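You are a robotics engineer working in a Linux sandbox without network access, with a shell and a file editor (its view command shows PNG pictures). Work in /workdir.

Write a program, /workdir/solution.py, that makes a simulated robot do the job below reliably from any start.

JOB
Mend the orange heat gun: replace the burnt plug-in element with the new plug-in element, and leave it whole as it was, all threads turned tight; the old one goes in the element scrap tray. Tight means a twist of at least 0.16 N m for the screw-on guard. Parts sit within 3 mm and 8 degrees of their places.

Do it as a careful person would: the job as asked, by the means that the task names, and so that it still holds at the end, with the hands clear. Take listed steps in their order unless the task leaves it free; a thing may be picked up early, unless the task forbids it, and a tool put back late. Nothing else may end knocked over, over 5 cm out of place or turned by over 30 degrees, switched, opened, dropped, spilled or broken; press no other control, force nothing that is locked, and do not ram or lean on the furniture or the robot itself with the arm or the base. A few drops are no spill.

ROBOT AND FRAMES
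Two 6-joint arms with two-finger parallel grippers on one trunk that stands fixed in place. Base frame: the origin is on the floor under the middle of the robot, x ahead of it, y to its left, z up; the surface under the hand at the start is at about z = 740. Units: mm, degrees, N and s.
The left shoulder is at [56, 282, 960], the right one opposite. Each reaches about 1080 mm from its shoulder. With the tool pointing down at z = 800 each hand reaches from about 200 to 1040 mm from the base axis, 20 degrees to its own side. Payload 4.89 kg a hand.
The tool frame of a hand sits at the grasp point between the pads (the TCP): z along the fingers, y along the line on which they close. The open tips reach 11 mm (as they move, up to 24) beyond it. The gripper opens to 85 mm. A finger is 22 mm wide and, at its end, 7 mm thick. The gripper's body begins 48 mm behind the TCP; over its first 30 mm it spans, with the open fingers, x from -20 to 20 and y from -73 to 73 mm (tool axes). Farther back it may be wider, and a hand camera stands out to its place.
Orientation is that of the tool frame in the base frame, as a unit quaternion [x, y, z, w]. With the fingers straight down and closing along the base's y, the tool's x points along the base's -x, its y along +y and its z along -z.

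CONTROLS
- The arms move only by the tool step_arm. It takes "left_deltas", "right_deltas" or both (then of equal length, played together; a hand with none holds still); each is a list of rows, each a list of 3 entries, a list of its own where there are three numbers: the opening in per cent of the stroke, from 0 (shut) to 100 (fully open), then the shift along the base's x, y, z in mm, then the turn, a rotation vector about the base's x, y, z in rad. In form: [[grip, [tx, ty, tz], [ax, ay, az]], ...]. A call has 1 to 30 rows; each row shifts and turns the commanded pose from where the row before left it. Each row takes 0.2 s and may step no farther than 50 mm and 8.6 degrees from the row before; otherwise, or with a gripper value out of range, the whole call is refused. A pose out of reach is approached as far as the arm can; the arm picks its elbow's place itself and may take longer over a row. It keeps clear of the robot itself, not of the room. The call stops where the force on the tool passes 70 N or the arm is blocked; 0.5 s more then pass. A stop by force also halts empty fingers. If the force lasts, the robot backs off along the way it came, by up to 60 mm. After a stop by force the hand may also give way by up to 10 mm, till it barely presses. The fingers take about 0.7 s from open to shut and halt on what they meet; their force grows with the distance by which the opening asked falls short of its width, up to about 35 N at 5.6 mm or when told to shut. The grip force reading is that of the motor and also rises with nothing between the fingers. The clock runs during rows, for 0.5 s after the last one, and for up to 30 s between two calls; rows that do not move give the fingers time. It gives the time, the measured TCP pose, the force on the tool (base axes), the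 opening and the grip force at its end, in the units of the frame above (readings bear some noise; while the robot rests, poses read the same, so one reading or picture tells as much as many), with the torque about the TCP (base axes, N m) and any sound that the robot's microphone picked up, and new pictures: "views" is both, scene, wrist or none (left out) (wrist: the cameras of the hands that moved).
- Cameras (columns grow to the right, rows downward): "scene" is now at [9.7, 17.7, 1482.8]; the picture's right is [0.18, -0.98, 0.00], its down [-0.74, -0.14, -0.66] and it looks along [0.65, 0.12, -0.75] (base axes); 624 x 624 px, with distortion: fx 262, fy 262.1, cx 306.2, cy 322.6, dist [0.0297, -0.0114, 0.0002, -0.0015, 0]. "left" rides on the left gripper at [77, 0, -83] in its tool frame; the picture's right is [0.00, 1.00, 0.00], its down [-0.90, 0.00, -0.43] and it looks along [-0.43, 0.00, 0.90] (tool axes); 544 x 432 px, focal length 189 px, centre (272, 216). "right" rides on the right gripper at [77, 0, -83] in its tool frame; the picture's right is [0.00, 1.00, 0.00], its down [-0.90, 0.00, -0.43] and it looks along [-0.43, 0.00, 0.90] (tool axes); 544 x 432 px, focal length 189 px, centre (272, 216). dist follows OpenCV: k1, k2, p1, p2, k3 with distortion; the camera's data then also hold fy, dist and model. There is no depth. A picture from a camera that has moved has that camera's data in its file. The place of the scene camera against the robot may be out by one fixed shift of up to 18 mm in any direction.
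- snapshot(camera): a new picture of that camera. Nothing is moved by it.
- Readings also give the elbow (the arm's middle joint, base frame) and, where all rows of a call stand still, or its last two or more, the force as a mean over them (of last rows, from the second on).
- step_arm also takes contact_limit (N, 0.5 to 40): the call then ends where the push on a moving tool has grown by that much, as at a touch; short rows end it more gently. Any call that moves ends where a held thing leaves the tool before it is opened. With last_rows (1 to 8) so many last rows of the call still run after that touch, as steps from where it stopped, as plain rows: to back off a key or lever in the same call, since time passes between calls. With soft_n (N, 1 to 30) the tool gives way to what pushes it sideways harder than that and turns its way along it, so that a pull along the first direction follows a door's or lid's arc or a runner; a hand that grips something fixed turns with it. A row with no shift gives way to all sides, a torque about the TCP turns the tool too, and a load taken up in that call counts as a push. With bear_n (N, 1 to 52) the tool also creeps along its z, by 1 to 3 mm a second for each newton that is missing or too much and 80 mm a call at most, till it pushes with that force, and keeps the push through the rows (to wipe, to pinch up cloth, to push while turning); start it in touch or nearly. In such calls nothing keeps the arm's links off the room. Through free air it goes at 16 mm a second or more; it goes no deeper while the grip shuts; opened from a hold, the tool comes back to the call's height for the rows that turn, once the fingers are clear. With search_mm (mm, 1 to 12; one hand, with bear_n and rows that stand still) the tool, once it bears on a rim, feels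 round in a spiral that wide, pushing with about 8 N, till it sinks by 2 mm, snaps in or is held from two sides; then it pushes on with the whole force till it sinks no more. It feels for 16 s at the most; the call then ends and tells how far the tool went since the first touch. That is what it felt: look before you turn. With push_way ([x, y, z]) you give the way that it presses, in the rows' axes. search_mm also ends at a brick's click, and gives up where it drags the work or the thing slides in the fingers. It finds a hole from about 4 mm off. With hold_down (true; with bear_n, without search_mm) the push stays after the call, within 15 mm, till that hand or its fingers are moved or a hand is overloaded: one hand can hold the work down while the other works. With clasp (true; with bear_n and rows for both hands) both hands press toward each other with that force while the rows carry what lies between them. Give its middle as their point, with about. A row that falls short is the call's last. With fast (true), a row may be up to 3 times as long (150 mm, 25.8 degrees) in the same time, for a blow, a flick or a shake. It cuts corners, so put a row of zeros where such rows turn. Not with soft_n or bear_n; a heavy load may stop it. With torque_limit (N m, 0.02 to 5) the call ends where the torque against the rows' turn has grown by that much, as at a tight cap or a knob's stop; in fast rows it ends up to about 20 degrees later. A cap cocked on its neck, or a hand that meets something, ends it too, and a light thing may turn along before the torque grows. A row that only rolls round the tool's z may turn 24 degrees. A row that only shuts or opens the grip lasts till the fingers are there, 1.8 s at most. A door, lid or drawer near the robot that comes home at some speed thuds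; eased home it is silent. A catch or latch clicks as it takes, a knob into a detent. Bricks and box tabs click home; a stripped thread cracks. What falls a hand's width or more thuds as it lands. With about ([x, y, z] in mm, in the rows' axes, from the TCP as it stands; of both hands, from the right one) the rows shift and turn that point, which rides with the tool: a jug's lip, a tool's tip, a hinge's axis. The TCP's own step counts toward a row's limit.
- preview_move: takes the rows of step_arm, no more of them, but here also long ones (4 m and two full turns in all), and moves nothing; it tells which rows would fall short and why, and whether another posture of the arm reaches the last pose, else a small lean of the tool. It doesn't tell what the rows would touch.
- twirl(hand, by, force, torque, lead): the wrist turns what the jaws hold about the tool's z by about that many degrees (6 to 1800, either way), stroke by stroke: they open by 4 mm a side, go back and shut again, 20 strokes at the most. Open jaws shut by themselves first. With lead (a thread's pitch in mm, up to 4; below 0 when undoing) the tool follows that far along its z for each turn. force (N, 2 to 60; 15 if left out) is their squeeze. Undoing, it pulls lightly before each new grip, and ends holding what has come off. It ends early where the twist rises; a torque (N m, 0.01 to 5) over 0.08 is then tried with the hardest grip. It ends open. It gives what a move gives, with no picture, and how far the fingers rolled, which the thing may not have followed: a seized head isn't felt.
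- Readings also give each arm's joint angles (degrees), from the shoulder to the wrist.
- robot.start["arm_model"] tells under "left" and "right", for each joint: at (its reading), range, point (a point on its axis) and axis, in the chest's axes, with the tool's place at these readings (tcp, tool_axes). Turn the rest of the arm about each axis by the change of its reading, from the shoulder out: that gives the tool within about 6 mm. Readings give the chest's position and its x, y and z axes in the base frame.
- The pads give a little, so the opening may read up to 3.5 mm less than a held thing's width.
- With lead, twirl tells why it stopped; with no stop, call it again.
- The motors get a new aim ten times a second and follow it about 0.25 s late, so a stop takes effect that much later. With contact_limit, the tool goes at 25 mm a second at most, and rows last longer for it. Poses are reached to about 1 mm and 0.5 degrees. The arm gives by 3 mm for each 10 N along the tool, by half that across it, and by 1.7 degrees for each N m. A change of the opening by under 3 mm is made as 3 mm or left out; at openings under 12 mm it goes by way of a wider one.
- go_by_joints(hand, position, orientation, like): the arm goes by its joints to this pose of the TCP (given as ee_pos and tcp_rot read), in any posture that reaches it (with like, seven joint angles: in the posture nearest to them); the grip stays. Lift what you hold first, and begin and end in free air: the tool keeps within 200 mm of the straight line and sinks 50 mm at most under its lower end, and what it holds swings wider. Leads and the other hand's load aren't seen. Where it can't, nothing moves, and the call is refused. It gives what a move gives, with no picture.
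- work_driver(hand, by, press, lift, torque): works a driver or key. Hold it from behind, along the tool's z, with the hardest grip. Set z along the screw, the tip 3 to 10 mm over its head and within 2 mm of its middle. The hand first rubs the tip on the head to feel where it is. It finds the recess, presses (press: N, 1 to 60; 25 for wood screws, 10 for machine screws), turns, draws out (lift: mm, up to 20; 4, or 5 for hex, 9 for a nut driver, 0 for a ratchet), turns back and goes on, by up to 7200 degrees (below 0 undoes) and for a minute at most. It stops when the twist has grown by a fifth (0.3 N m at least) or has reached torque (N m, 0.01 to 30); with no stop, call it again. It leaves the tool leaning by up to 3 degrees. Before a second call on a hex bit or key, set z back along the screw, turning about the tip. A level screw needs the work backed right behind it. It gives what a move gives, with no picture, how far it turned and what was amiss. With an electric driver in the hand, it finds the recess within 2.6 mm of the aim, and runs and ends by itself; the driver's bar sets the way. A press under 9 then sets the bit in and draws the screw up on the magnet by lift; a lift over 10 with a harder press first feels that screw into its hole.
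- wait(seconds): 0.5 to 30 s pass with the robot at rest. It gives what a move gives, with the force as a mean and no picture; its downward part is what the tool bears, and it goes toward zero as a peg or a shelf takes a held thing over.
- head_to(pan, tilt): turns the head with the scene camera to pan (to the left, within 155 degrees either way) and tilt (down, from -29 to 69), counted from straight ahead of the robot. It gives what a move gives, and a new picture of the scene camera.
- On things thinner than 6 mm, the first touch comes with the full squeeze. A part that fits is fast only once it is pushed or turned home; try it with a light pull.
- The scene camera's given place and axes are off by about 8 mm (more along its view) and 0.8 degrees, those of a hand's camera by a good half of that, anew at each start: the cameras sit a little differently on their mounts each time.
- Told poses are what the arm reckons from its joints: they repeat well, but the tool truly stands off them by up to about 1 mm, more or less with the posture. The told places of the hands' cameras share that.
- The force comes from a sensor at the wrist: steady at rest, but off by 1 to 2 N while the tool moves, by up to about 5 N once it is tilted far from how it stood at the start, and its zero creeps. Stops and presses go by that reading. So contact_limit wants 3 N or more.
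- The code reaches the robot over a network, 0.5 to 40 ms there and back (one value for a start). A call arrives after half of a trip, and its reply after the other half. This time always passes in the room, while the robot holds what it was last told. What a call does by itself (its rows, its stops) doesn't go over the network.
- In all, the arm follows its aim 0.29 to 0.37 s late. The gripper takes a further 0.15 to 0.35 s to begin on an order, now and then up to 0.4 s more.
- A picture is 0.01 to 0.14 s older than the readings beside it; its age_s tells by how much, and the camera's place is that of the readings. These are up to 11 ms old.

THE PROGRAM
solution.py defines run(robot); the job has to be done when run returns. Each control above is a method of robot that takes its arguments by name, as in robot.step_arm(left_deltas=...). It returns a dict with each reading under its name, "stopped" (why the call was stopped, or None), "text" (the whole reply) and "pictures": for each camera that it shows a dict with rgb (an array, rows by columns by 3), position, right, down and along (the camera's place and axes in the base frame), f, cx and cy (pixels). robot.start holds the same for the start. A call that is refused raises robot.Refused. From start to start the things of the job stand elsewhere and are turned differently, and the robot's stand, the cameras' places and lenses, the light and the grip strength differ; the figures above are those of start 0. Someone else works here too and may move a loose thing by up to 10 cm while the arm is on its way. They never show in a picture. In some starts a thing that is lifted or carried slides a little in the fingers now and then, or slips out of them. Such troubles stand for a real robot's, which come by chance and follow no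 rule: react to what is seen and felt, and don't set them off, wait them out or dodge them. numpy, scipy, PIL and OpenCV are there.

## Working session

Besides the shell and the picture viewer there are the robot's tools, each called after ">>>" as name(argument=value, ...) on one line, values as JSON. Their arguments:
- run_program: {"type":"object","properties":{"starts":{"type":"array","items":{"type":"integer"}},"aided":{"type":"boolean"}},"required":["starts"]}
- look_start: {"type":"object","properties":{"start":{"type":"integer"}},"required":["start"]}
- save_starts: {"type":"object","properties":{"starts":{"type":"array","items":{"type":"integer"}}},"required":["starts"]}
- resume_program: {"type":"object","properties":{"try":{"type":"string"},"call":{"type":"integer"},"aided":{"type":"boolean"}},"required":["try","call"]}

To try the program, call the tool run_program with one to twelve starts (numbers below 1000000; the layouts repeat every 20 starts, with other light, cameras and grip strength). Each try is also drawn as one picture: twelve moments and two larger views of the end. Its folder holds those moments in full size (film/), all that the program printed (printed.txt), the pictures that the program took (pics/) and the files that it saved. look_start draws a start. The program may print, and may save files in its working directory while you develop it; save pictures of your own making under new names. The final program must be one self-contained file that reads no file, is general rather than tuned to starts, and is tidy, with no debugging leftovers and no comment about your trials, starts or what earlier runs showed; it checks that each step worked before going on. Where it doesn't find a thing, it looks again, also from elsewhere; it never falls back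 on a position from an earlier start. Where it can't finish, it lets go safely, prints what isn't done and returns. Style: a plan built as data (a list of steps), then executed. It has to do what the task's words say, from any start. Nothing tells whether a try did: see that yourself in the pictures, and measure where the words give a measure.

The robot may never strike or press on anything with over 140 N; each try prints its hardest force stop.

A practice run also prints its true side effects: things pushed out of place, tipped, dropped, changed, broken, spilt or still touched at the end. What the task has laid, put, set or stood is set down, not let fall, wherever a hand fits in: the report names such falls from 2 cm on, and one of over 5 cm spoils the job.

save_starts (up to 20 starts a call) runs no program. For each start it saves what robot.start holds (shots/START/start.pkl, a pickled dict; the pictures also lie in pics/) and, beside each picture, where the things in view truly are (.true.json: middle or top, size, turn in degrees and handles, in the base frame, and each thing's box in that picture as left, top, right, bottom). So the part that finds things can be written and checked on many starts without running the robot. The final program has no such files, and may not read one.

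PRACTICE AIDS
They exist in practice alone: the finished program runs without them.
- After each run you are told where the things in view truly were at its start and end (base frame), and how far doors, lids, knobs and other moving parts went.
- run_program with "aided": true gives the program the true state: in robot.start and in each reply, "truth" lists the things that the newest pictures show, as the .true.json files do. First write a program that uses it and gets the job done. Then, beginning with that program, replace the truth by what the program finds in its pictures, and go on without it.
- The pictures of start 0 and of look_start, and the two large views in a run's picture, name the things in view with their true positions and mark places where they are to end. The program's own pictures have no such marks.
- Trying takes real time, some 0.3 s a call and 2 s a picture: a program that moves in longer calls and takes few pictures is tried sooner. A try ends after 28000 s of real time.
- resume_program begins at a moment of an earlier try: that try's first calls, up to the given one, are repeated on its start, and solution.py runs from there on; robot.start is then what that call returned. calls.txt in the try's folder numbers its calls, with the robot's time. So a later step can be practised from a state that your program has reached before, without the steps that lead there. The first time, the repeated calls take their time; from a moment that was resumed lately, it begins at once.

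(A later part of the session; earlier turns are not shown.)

View /workdir/pics/b.png

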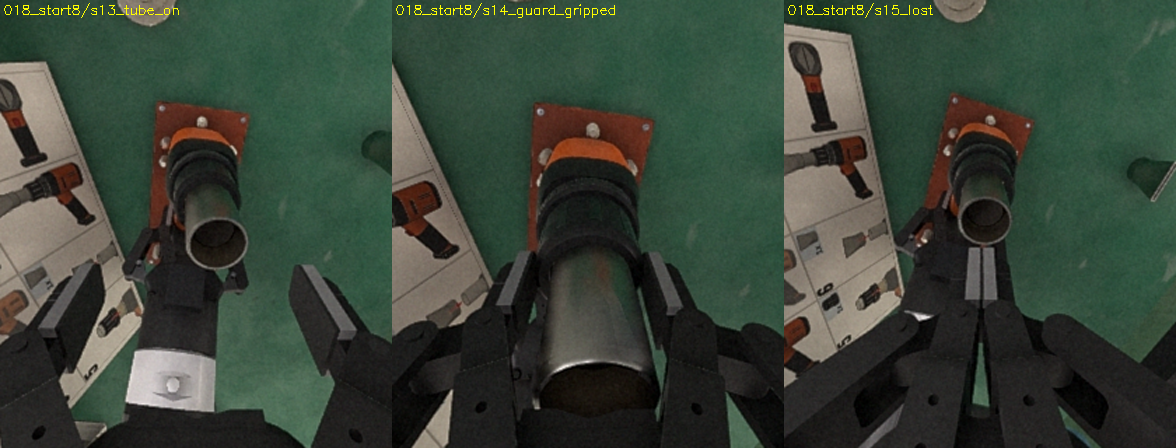

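```bash
cd /workdir; ls; ls dev runs | head -100; cat dev/a1.py
```

```text
dev
pics
runs
shots
solution.py
start0
dev:
a1.py
a1lib.py
callof.py
e1.py
e10.py
e2.py
e3.py
e4.py
e5.py
e6.py
e7.py
e8.py
e9.py
lib.py
mont.py
rect.py
slide.py
t1.py
t2.py

runs:
002_start19
003_start0
004_start0
005_start0
006_start0
007_start0
008_start0
009_start0
010_start0
011_start0
012_start1
012_start2
012_start3
012_start4
013_start3
014_start3
015_start3
016_start3
017_start3
018_start10
018_start11
018_start12
018_start5
018_start6
018_start7
018_start8
018_start9
import numpy as np, cv2, pickle, builtins
from scipy.spatial.transform import Rotation as Rot
_LOG = open('log.txt', 'a')
def print(*a, **k): builtins.print(*a, **k, file=_LOG, flush=True)
DOWN = np.array([[-1., 0, 0], [0, 1, 0], [0, 0, -1]])
def rz(d): return Rot.from_euler('z', d, degrees=True).as_matrix()
def rx(d): return Rot.from_euler('x', d, degrees=True).as_matrix()
def Y(d): return rz(d) @ DOWN
class Lost(Exception): pass
TRUTH = {}
def note(r):
    for o in r.get('truth') or []:
        if 'centre' in o: TRUTH[o['name']] = o
        elif 'top' in o: TRUTH['traytop'] = dict(o, centre=o['top'])
def T(n): return [o for k, o in TRUTH.items() if n in k][0]
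def XY(n): return np.array(T(n)['centre'][:2])
def show(*ns):
    for n in ns:
        try: o = T(n)
        except IndexError: continue
        print('      T', n, *[int(v) for v in o['centre']], 'yaw', o['yaw'], 'tilt', o.get('tilt'), *o.get('foot_top_z', []))
class Arm:
    N = 0
    def __init__(s, robot, hand):
        s.robot, s.hand = robot, hand
        s.take(robot.start); s.sync(); s.grip = 100.
    def take(s, r):
        h = s.hand; s.r = r; note(r)
        s.p = np.array(r[h + '_ee_pos'], float); s.R = Rot.from_quat(r[h + '_tcp_rot']).as_matrix()
        s.f = np.array(r[h + '_wrist_force'], float); s.t = r[h + '_torque']; s.width = r[h + '_width']
        return r
    def sync(s): s.cp, s.cR = s.p.copy(), s.R.copy()
    def log(s, tag):
        r = s.r; e = Rot.from_matrix(s.R @ DOWN.T).as_rotvec(degrees=True)
        extra = [l for l in r['text'].split('\n') if not l.startswith(('clock', 'left_', 'right_', 'chest', 'head ', 'right joints', 'left joints'))]
        x = ' | '.join(extra).replace("the force on the tool changed by as much as was asked; the commanded pose now lies on the row's line, as far along as the tool got", 'TOUCH')
        print(f"[{r['clock']:.0f}] {s.hand[0]} {tag} p={s.p.round(1).tolist()} rv={e.round(1).tolist()} f={s.f.tolist()} w={s.width} gf={r[s.hand + '_grip_force']}".replace(', ', ' '), '## ' + x[:400] if x else '')
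    def rows(s, rows, tag, **k):
        r = s.take(s.robot.step_arm(**{s.hand + '_deltas': rows}, **k)); s.log(tag)
        if r['stopped'] and 'as was asked' not in r['stopped']: s.sync(); raise Lost(r['stopped'])
        return r
    def go(s, p, R=None, step=40., hold=0, tag='go', grip=None, **k):
        p = np.array(p, float); R = s.cR if R is None else R
        if grip is not None: s.grip = grip
        d = p - s.cp; w = Rot.from_matrix(R @ s.cR.T).as_rotvec()
        n = max(1, int(np.ceil(max(np.linalg.norm(d) / step, np.degrees(np.linalg.norm(w)) / 8.))))
        rows = [[s.grip, (d / n).tolist(), (w / n).tolist()]] * n + [[s.grip, [0, 0, 0], [0, 0, 0]]] * hold
        while rows:
            r = s.rows(rows[:30], tag, **k); rows = rows[30:]
            if r['stopped']: s.sync(); return True
        s.cp, s.cR = p, R
        if 'bear_n' in k: s.sync()
    def z(s, z, **k): return s.go([*s.cp[:2], z], **k)
    def setgrip(s, g):
        s.grip = g; s.rows([[g, [0, 0, 0], [0, 0, 0]]] * 2, 'grip')
    def snap(s, name, *ns, cam=None):
        r = s.robot.snapshot(camera=cam or s.hand); note(r)
        pic = dict(r['pictures'][cam or s.hand]); Arm.N += 1
        name = 's%02d_%s' % (Arm.N, name)
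        cv2.imwrite(name + '.png', pic.pop('rgb')[:, :, ::-1])
        pickle.dump(dict(pic=pic, p=s.p, R=s.R, width=s.width, truth=r.get('truth')), open(name + '.pkl', 'wb'))
        print('   snap', name); show(*ns)

def spots(g, tray, el):
    out = []
    c = [g + (dx, dy) for dx in range(-230, -100, 10) for dy in range(-330, 41, 10)]
    for i in range(3):
        ok = [p for p in c if np.linalg.norm(p - tray) > 165 and p[0] > 370 and all(np.linalg.norm(p - q) > 105 for q in out)]
        out.append(min(ok, key=lambda p: np.linalg.norm(p - g)))
    return out

def job(robot, L, A):
    note(robot.start)
    g = XY('guard'); R = Y(97.5)
    L.go([g[0] - 80, g[1] + 300, 1150], Y(-90), grip=85)
    A.go([*(g + (-40, -130)), 1130], Y(0), hold=1); A.snap('survey')
    for yaw, z, off in ((-90, 1070, 0), (0, 1070, 0), (0, 1060, 55), (180, 1070, 0), (180, 1160, 0), (90, 1070, 0)):
        if yaw == 180 and z == 1070: A.go([*g, 1080], Y(90))
        A.go(np.array([*g, z]) - off * Y(yaw)[:, 0], Y(yaw), hold=1); A.snap('cal')
    RL = rx(-30) @ Y(-90); H = np.array([g[0], g[1] + 70, 815.])
    L.go(H - 150 * RL[:, 2], RL); L.go(H - 50 * RL[:, 2], RL); L.go(H, RL, contact_limit=8); L.setgrip(0)
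    park = dict(zip(('tube', 'guard', 'nozzle'), spots(g, XY('traytop'), XY('new'))))
    def pull(n):
        L.take(A.r); L.sync(); L.go(L.cp - [0, 0, 4]); A.take(L.r)
        z0 = A.cp[2]
        for i in range(1, 7):
            A.z(z0 + 3.5 * i, hold=1, tag='pull')
            if A.p[2] > z0 + 10 and A.f[2] > -4: break
        L.go(L.cp + [0, 0, 3])
    def put(n, xy, z, up):
        A.z(up); A.snap(n + '_held', n)
        A.go([*xy, up]); A.snap(n + '_carried', n)
        if n == 'burnt': A.go([*XY('traytop'), up])
        A.z(z + 25, hold=1); A.z(z - 10, contact_limit=4); A.setgrip(A.width / .85 + 25)
        A.z(max(T(n)['size'][2] + 785, z + 30), grip=100, hold=1); A.snap(n + '_parked', n); A.z(1040)
    def fetch(n, z, up):
        top = T(n)['size'][2] + 740
        A.go([*XY(n), 1040], R, grip=100); A.z(top + 110, hold=1); A.snap(n + '_far', n)
        for i in range(5):
            A.go([*XY(n), top + 45], hold=1); A.snap(n + '_near', n)
            if np.linalg.norm(XY(n) - A.cp[:2]) < 2: break
        A.go([*XY(n), top + 45], grip=min(100, T(n)['size'][1] / .85 + 30)); A.z(z, hold=1); A.setgrip(0); A.snap(n + '_gripped', n)
        A.z(up); A.snap(n + '_held', n)
        A.go([*g, up], hold=1); A.snap(n + '_over', n)
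    def press():
        z0 = A.cp[2]
        for i in range(1, 14):
            A.z(z0 - 2.5 * i, hold=1, tag='press')
            if 'heard' in A.r or A.f[2] > 45: break
        A.z(A.p[2])
    A.go([*g, 1065], R, hold=1); A.snap('nozzle_on', 'nozzle', 'body')
    A.z(986, hold=1); A.setgrip(0); A.snap('nozzle_gripped'); pull('nozzle'); put('nozzle', park['nozzle'], 764, 1040)
    A.go([*g, 1025], R, hold=1); A.snap('tube_on', 'tube')
    A.z(960); A.z(936, contact_limit=5); A.setgrip(0); A.snap('guard_gripped')
    for i in range(3):
        A.take(robot.twirl(hand='right', by=-1400, force=30, lead=-2)); A.log('twirl'); A.sync()
        if A.r['stopped']: break
    A.z(975); A.go([*g, 1060], R); put('guard', park['guard'], 807, 1060)
    A.go([*g, 1025], R, hold=1); A.snap('sleeve_on', 'tube')
    A.z(965, grip=70, hold=1); A.setgrip(0); A.snap('tube_gripped'); put('tube', park['tube'], 823, 1070)
    A.go([*g, 1010], R, hold=1); A.snap('burnt_on', 'burnt')
    A.z(955, grip=65, hold=1); A.setgrip(0); A.snap('burnt_gripped'); pull('burnt'); put('burnt', XY('traytop'), 827, 1010)
    A.go([*g, 1000], R); A.z(935, hold=1); A.snap('socket', 'body'); g = (g + XY('body') - (0, 65)) / 2; A.z(1000)
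    fetch('new', 826, 990); A.z(972); A.z(950, contact_limit=4); press(); A.snap('new_in', 'new'); A.setgrip(65)
    A.z(1010, grip=100, hold=1); A.snap('new_on', 'new')
    fetch('tube', 823, 1065); A.z(955, contact_limit=4); A.snap('tube_in', 'tube', 'sleeve')
    if A.p[2] > 975: raise Lost('tube blocked')
    A.setgrip(70)
    A.z(1025, grip=100, hold=1); A.snap('sleeve_on', 'tube')
    fetch('guard', 804, 1060); A.z(930, contact_limit=4); A.snap('guard_in', 'guard')
    if A.p[2] > 948: raise Lost('guard blocked')
    for i in range(3):
        A.take(robot.twirl(hand='right', by=1400, force=20, lead=2, torque=0.28)); A.log('twirl'); A.sync()
        if A.r['stopped']: break
    A.setgrip(90); A.z(1025, grip=100); A.go([*g, 1025], Y(45)); A.go([*g, 1025], R, hold=1); A.snap('tube_on', 'guard')
    fetch('nozzle', 764, 1030); A.z(980, contact_limit=5); press(); A.snap('nozzle_in', 'nozzle'); A.setgrip(80)
    A.z(1065, grip=100, hold=1); A.snap('nozzle_on', 'nozzle', 'guard', 'tube', 'new', 'burnt')
    L.setgrip(85); L.go(L.cp - 150 * L.cR[:, 2]); A.z(1150)

def run(robot):
    L, A = Arm(robot, 'left'), Arm(robot, 'right')
    try: job(robot, L, A)
    except Lost as e:
        builtins.print('LOST', e)
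        A.snap('lost'); A.take(robot.wait(seconds=3)); A.log('wait'); A.snap('lost'); A.snap('lost_scene', 'nozzle', 'guard', 'tube', 'sleeve', 'burnt', 'new', cam='scene')
```

```bash
cd /workdir; cat dev/rect.py; cat dev/mont.py; cat dev/slide.py; cat dev/callof.py; ls runs/018_start5 | head -150; cat shots/0/pics/*scene*.true.json 2>/dev/null | head -100
```

```text
import pickle,cv2,numpy as np,sys
def proj(pic,P):
    d=P-pic['position']
    z=d@pic['along']
    return np.stack([pic['cx']+pic['f']*(d@pic['right'])/z, pic['cy']+pic['f']*(d@pic['down'])/z],-1)
def side(pic,c,u,ur,zr,s=4,grid=10):
    c=np.array([c[0],c[1],0.]); 
    if u is None:
        v=c-pic['position']; v[2]=0; v/=np.linalg.norm(v); u=np.cross([0,0,1],v)
    u=np.array(u,float)
    us=np.arange(ur[1],ur[0],-1/s); zs=np.arange(zr[1],zr[0],-1/s)
    P=c+us[None,:,None]*u+zs[:,None,None]*np.array([0,0,1.])
    q=proj(pic,P).astype(np.float32)
    im=cv2.remap(np.ascontiguousarray(pic['rgb'][:,:,::-1]),q[...,0]-.5,q[...,1]-.5,cv2.INTER_CUBIC)
    im=(255*(im/255.)**0.7).astype(np.uint8)
    for z in range(int(zr[0]),int(zr[1])):
        if z%grid==0:
            r=int((zr[1]-z)*s); cv2.line(im,(0,r),(12,r),(0,255,255),1); cv2.putText(im,str(z),(14,r+4),0,.38,(0,255,255),1)
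            for a in range(int(ur[0]),int(ur[1])):
                if a%grid==0: cv2.circle(im,(int((ur[1]-a)*s),r),1,(255,255,0) if a else (0,0,255),-1)
    for a in range(int(ur[0]),int(ur[1])):
        if a%(2*grid)==0: cv2.putText(im,str(a),(int((ur[1]-a)*s)-8,12),0,.38,(0,255,255),1)
    return im
def top(pic,c,z,half,s=4,grid=10):
    a=np.arange(half,-half,-1/s)
    P=np.stack([c[0]+a[:,None]+0*a[None,:],c[1]+a[None,:]+0*a[:,None],z+0*a[:,None]*a[None,:]],-1)
    q=proj(pic,P).astype(np.float32)
    im=cv2.remap(np.ascontiguousarray(pic['rgb'][:,:,::-1]),q[...,0]-.5,q[...,1]-.5,cv2.INTER_CUBIC)
    im=(255*(im/255.)**0.7).astype(np.uint8)
    if grid:
      for i in range(-half,half):
        for j in range(-half,half):
            if i%grid==0 and j%grid==0: cv2.circle(im,(int((half-i)*s),int((half-j)*s)),1,(255,255,0) if i or j else (0,0,255),-1)
    return im
def load(f): return pickle.load(open(f,'rb'))['pic']
import sys,cv2,numpy as np
# usage: mont.py out cols scale [crop x0,y0,x1,y1|-] files...
out,cols,sc,crop=sys.argv[1],int(sys.argv[2]),float(sys.argv[3]),sys.argv[4]
ims=[]
for f in sys.argv[5:]:
    im=cv2.imread(f)
    if crop!='-':
        x0,y0,x1,y1=map(int,crop.split(',')); im=im[y0:y1,x0:x1]
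    im=cv2.resize(im,None,fx=sc,fy=sc,interpolation=cv2.INTER_CUBIC if sc>=1 else cv2.INTER_AREA)
    lab=f.replace('runs/','').replace('.png','').replace('/pics','').replace('/files','')
    cv2.putText(im,lab[-34:],(3,14),0,0.45,(0,255,255),1)
    ims.append(im)
h=max(i.shape[0] for i in ims); w=max(i.shape[1] for i in ims)
ims=[cv2.copyMakeBorder(i,0,h-i.shape[0],0,w-i.shape[1],0) for i in ims]
while len(ims)%cols: ims.append(np.zeros_like(ims[0]))
cv2.imwrite(out,np.vstack([np.hstack(ims[i:i+cols]) for i in range(0,len(ims),cols)]))
import sys,glob,pickle,numpy as np,os
from scipy.spatial.transform import Rotation as Rot
DOWN = np.array([[-1., 0, 0], [0, 1, 0], [0, 0, -1]])
for d in sys.argv[1:]:
    out=[]; last={}
    for f in sorted(glob.glob(d+'/s[0-9][0-9]*.pkl')):
        m=pickle.load(open(f,'rb')); nm=os.path.basename(f)[:-4]; part=nm.split('_')[1]; st=nm.split('_')[-1]
        o=[o for o in m['truth'] if part in o['name'] and 'centre' in o]
        if not o: continue
        o=o[0]
        if st in('gripped','held','carried','over','in'):
            yaw=Rot.from_matrix(m['R']@DOWN.T).as_rotvec(degrees=True)[2]
            rel=np.r_[np.array(o['centre'])-m['p'],o['yaw']-yaw,o['tilt']]
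            if st=='gripped': last[part]=rel
            elif part in last:
                dd=rel-last[part]
                if np.abs(dd[:3]).max()>1.8 or (abs(dd[3])>3 and part!='guard') or dd[4]>1: out.append(f'{nm} slid {dd.round(1).tolist()}')
                last[part]=rel
        if st in('parked','far','near'):
            k='P'+part
            if k in last and np.abs(np.array(o['centre'])-last[k]).max()>3: out.append(f"{nm} moved {(np.array(o['centre'])-last[k]).tolist()} yaw {o['yaw']}")
            last[k]=np.array(o['centre'])
    print(d,'; '.join(out))
import sys,glob,os
d=sys.argv[1]
calls=[l.split() for l in open(d+'/calls.txt')]
sn=[c[0] for c in calls if c[3]=='snapshot']
names=sorted(os.path.basename(f)[:-4] for f in glob.glob(d+'/s[0-9][0-9]*.png'))
sn=sn[-len(names):]
print(' '.join(f'{n}:{c}' for n,c in zip(names,sn) if len(sys.argv)<3 or sys.argv[2] in n))
calls.txt
film
film.png
log.txt
pics
printed.txt
s01_survey.pkl
s01_survey.png
s02_cal.pkl
s02_cal.png
s03_cal.pkl
s03_cal.png
s04_cal.pkl
s04_cal.png
s05_cal.pkl
s05_cal.png
s06_cal.pkl
s06_cal.png
s07_cal.pkl
s07_cal.png
s08_nozzle_on.pkl
s08_nozzle_on.png
s09_nozzle_gripped.pkl
s09_nozzle_gripped.png
s10_nozzle_held.pkl
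s10_nozzle_held.png
s11_nozzle_carried.pkl
s11_nozzle_carried.png
s12_nozzle_parked.pkl
s12_nozzle_parked.png
s13_tube_on.pkl
s13_tube_on.png
s14_guard_gripped.pkl
s14_guard_gripped.png
s15_guard_held.pkl
s15_guard_held.png
s16_guard_carried.pkl
s16_guard_carried.png
s17_guard_parked.pkl
s17_guard_parked.png
s18_sleeve_on.pkl
s18_sleeve_on.png
s19_tube_gripped.pkl
s19_tube_gripped.png
s20_tube_held.pkl
s20_tube_held.png
s21_tube_carried.pkl
s21_tube_carried.png
s22_tube_parked.pkl
s22_tube_parked.png
s23_burnt_on.pkl
s23_burnt_on.png
s24_burnt_gripped.pkl
s24_burnt_gripped.png
s25_burnt_held.pkl
s25_burnt_held.png
s26_burnt_carried.pkl
s26_burnt_carried.png
s27_burnt_parked.pkl
s27_burnt_parked.png
s28_socket.pkl
s28_socket.png
s29_new_far.pkl
s29_new_far.png
s30_new_near.pkl
s30_new_near.png
s31_new_gripped.pkl
s31_new_gripped.png
s32_new_held.pkl
s32_new_held.png
s33_new_over.pkl
s33_new_over.png
s34_new_in.pkl
s34_new_in.png
s35_new_on.pkl
s35_new_on.png
s36_tube_far.pkl
s36_tube_far.png
s37_tube_near.pkl
s37_tube_near.png
s38_tube_gripped.pkl
s38_tube_gripped.png
s39_tube_held.pkl
s39_tube_held.png
s40_tube_over.pkl
s40_tube_over.png
s41_tube_in.pkl
s41_tube_in.png
s42_sleeve_on.pkl
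s42_sleeve_on.png
s43_guard_far.pkl
s43_guard_far.png
s44_guard_near.pkl
s44_guard_near.png
s45_guard_gripped.pkl
s45_guard_gripped.png
s46_guard_held.pkl
s46_guard_held.png
s47_guard_over.pkl
s47_guard_over.png
s48_guard_in.pkl
s48_guard_in.png
s49_tube_on.pkl
s49_tube_on.png
s50_nozzle_far.pkl
s50_nozzle_far.png
s51_nozzle_near.pkl
s51_nozzle_near.png
s52_nozzle_gripped.pkl
s52_nozzle_gripped.png
s53_nozzle_held.pkl
s53_nozzle_held.png
s54_nozzle_over.pkl
s54_nozzle_over.png
s55_nozzle_in.pkl
s55_nozzle_in.png
s56_nozzle_on.pkl
s56_nozzle_on.png
solution.py
{"time_s": 0.0, "things": [{"name": "flanged outlet tube", "centre": [600.0, 120.0, 931.0], "size": [48.0, 48.0, 98.0], "yaw": -90.0, "tilt": 0, "foot_top_z": [882.0, 980.0], "box": [308, 290, 320, 301]}, {"name": "new plug-in element", "centre": [680.0, -50.0, 788.0], "size": [31.0, 31.0, 90.0], "yaw": -90.0, "tilt": 0, "foot_top_z": [743.0, 833.0], "box": [358, 305, 370, 326]}, {"name": "screw-on guard", "centre": [600.0, 120.0, 899.0], "size": [62.0, 62.0, 55.0], "yaw": -90.0, "tilt": 0, "foot_top_z": [872.0, 927.0], "box": [305, 294, 323, 316]}, {"name": "wide nozzle", "centre": [600.0, 120.0, 991.0], "size": [56.0, 41.0, 58.0], "yaw": -90.0, "tilt": 0, "foot_top_z": [962.0, 1020.0], "box": [304, 271, 324, 292]}, {"name": "element scrap tray", "top": [518.0, -163.0, 744.0], "size": [138.0, 108.0], "yaw": -95.0}, {"name": "element scrap tray", "centre": [518.0, -163.0, 757.0], "size": [150.0, 120.0, 35.0], "yaw": -95.0, "tilt": 0, "foot_top_z": [740.0, 775.0], "box": [369, 340, 422, 386]}]}
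```

```bash
cd /workdir; python3 dev/mont.py pics/m1.png 4 0.9 - runs/018_start5/s01*.png runs/018_start5/s0[2-9]*.png runs/018_start5/s1[0-2]*.png; python3 dev/mont.py pics/m2.png 4 0.9 - runs/018_start5/s1[3-9]*.png runs/018_start5/s2[0-4]*.png;  python3 dev/mont.py pics/m3.png 4 0.9 - runs/018_start5/s2[5-9]*.png runs/018_start5/s3[0-6]*.png; python3 dev/mont.py pics/m4.png 4 0.9 - runs/018_start5/s3[7-9]*.png runs/018_start5/s4[0-8]*.png;  python3 dev/mont.py pics/m5.png 4 0.9 - runs/018_start5/s49*.png runs/018_start5/s5*.png
```

```text
(no output)
```

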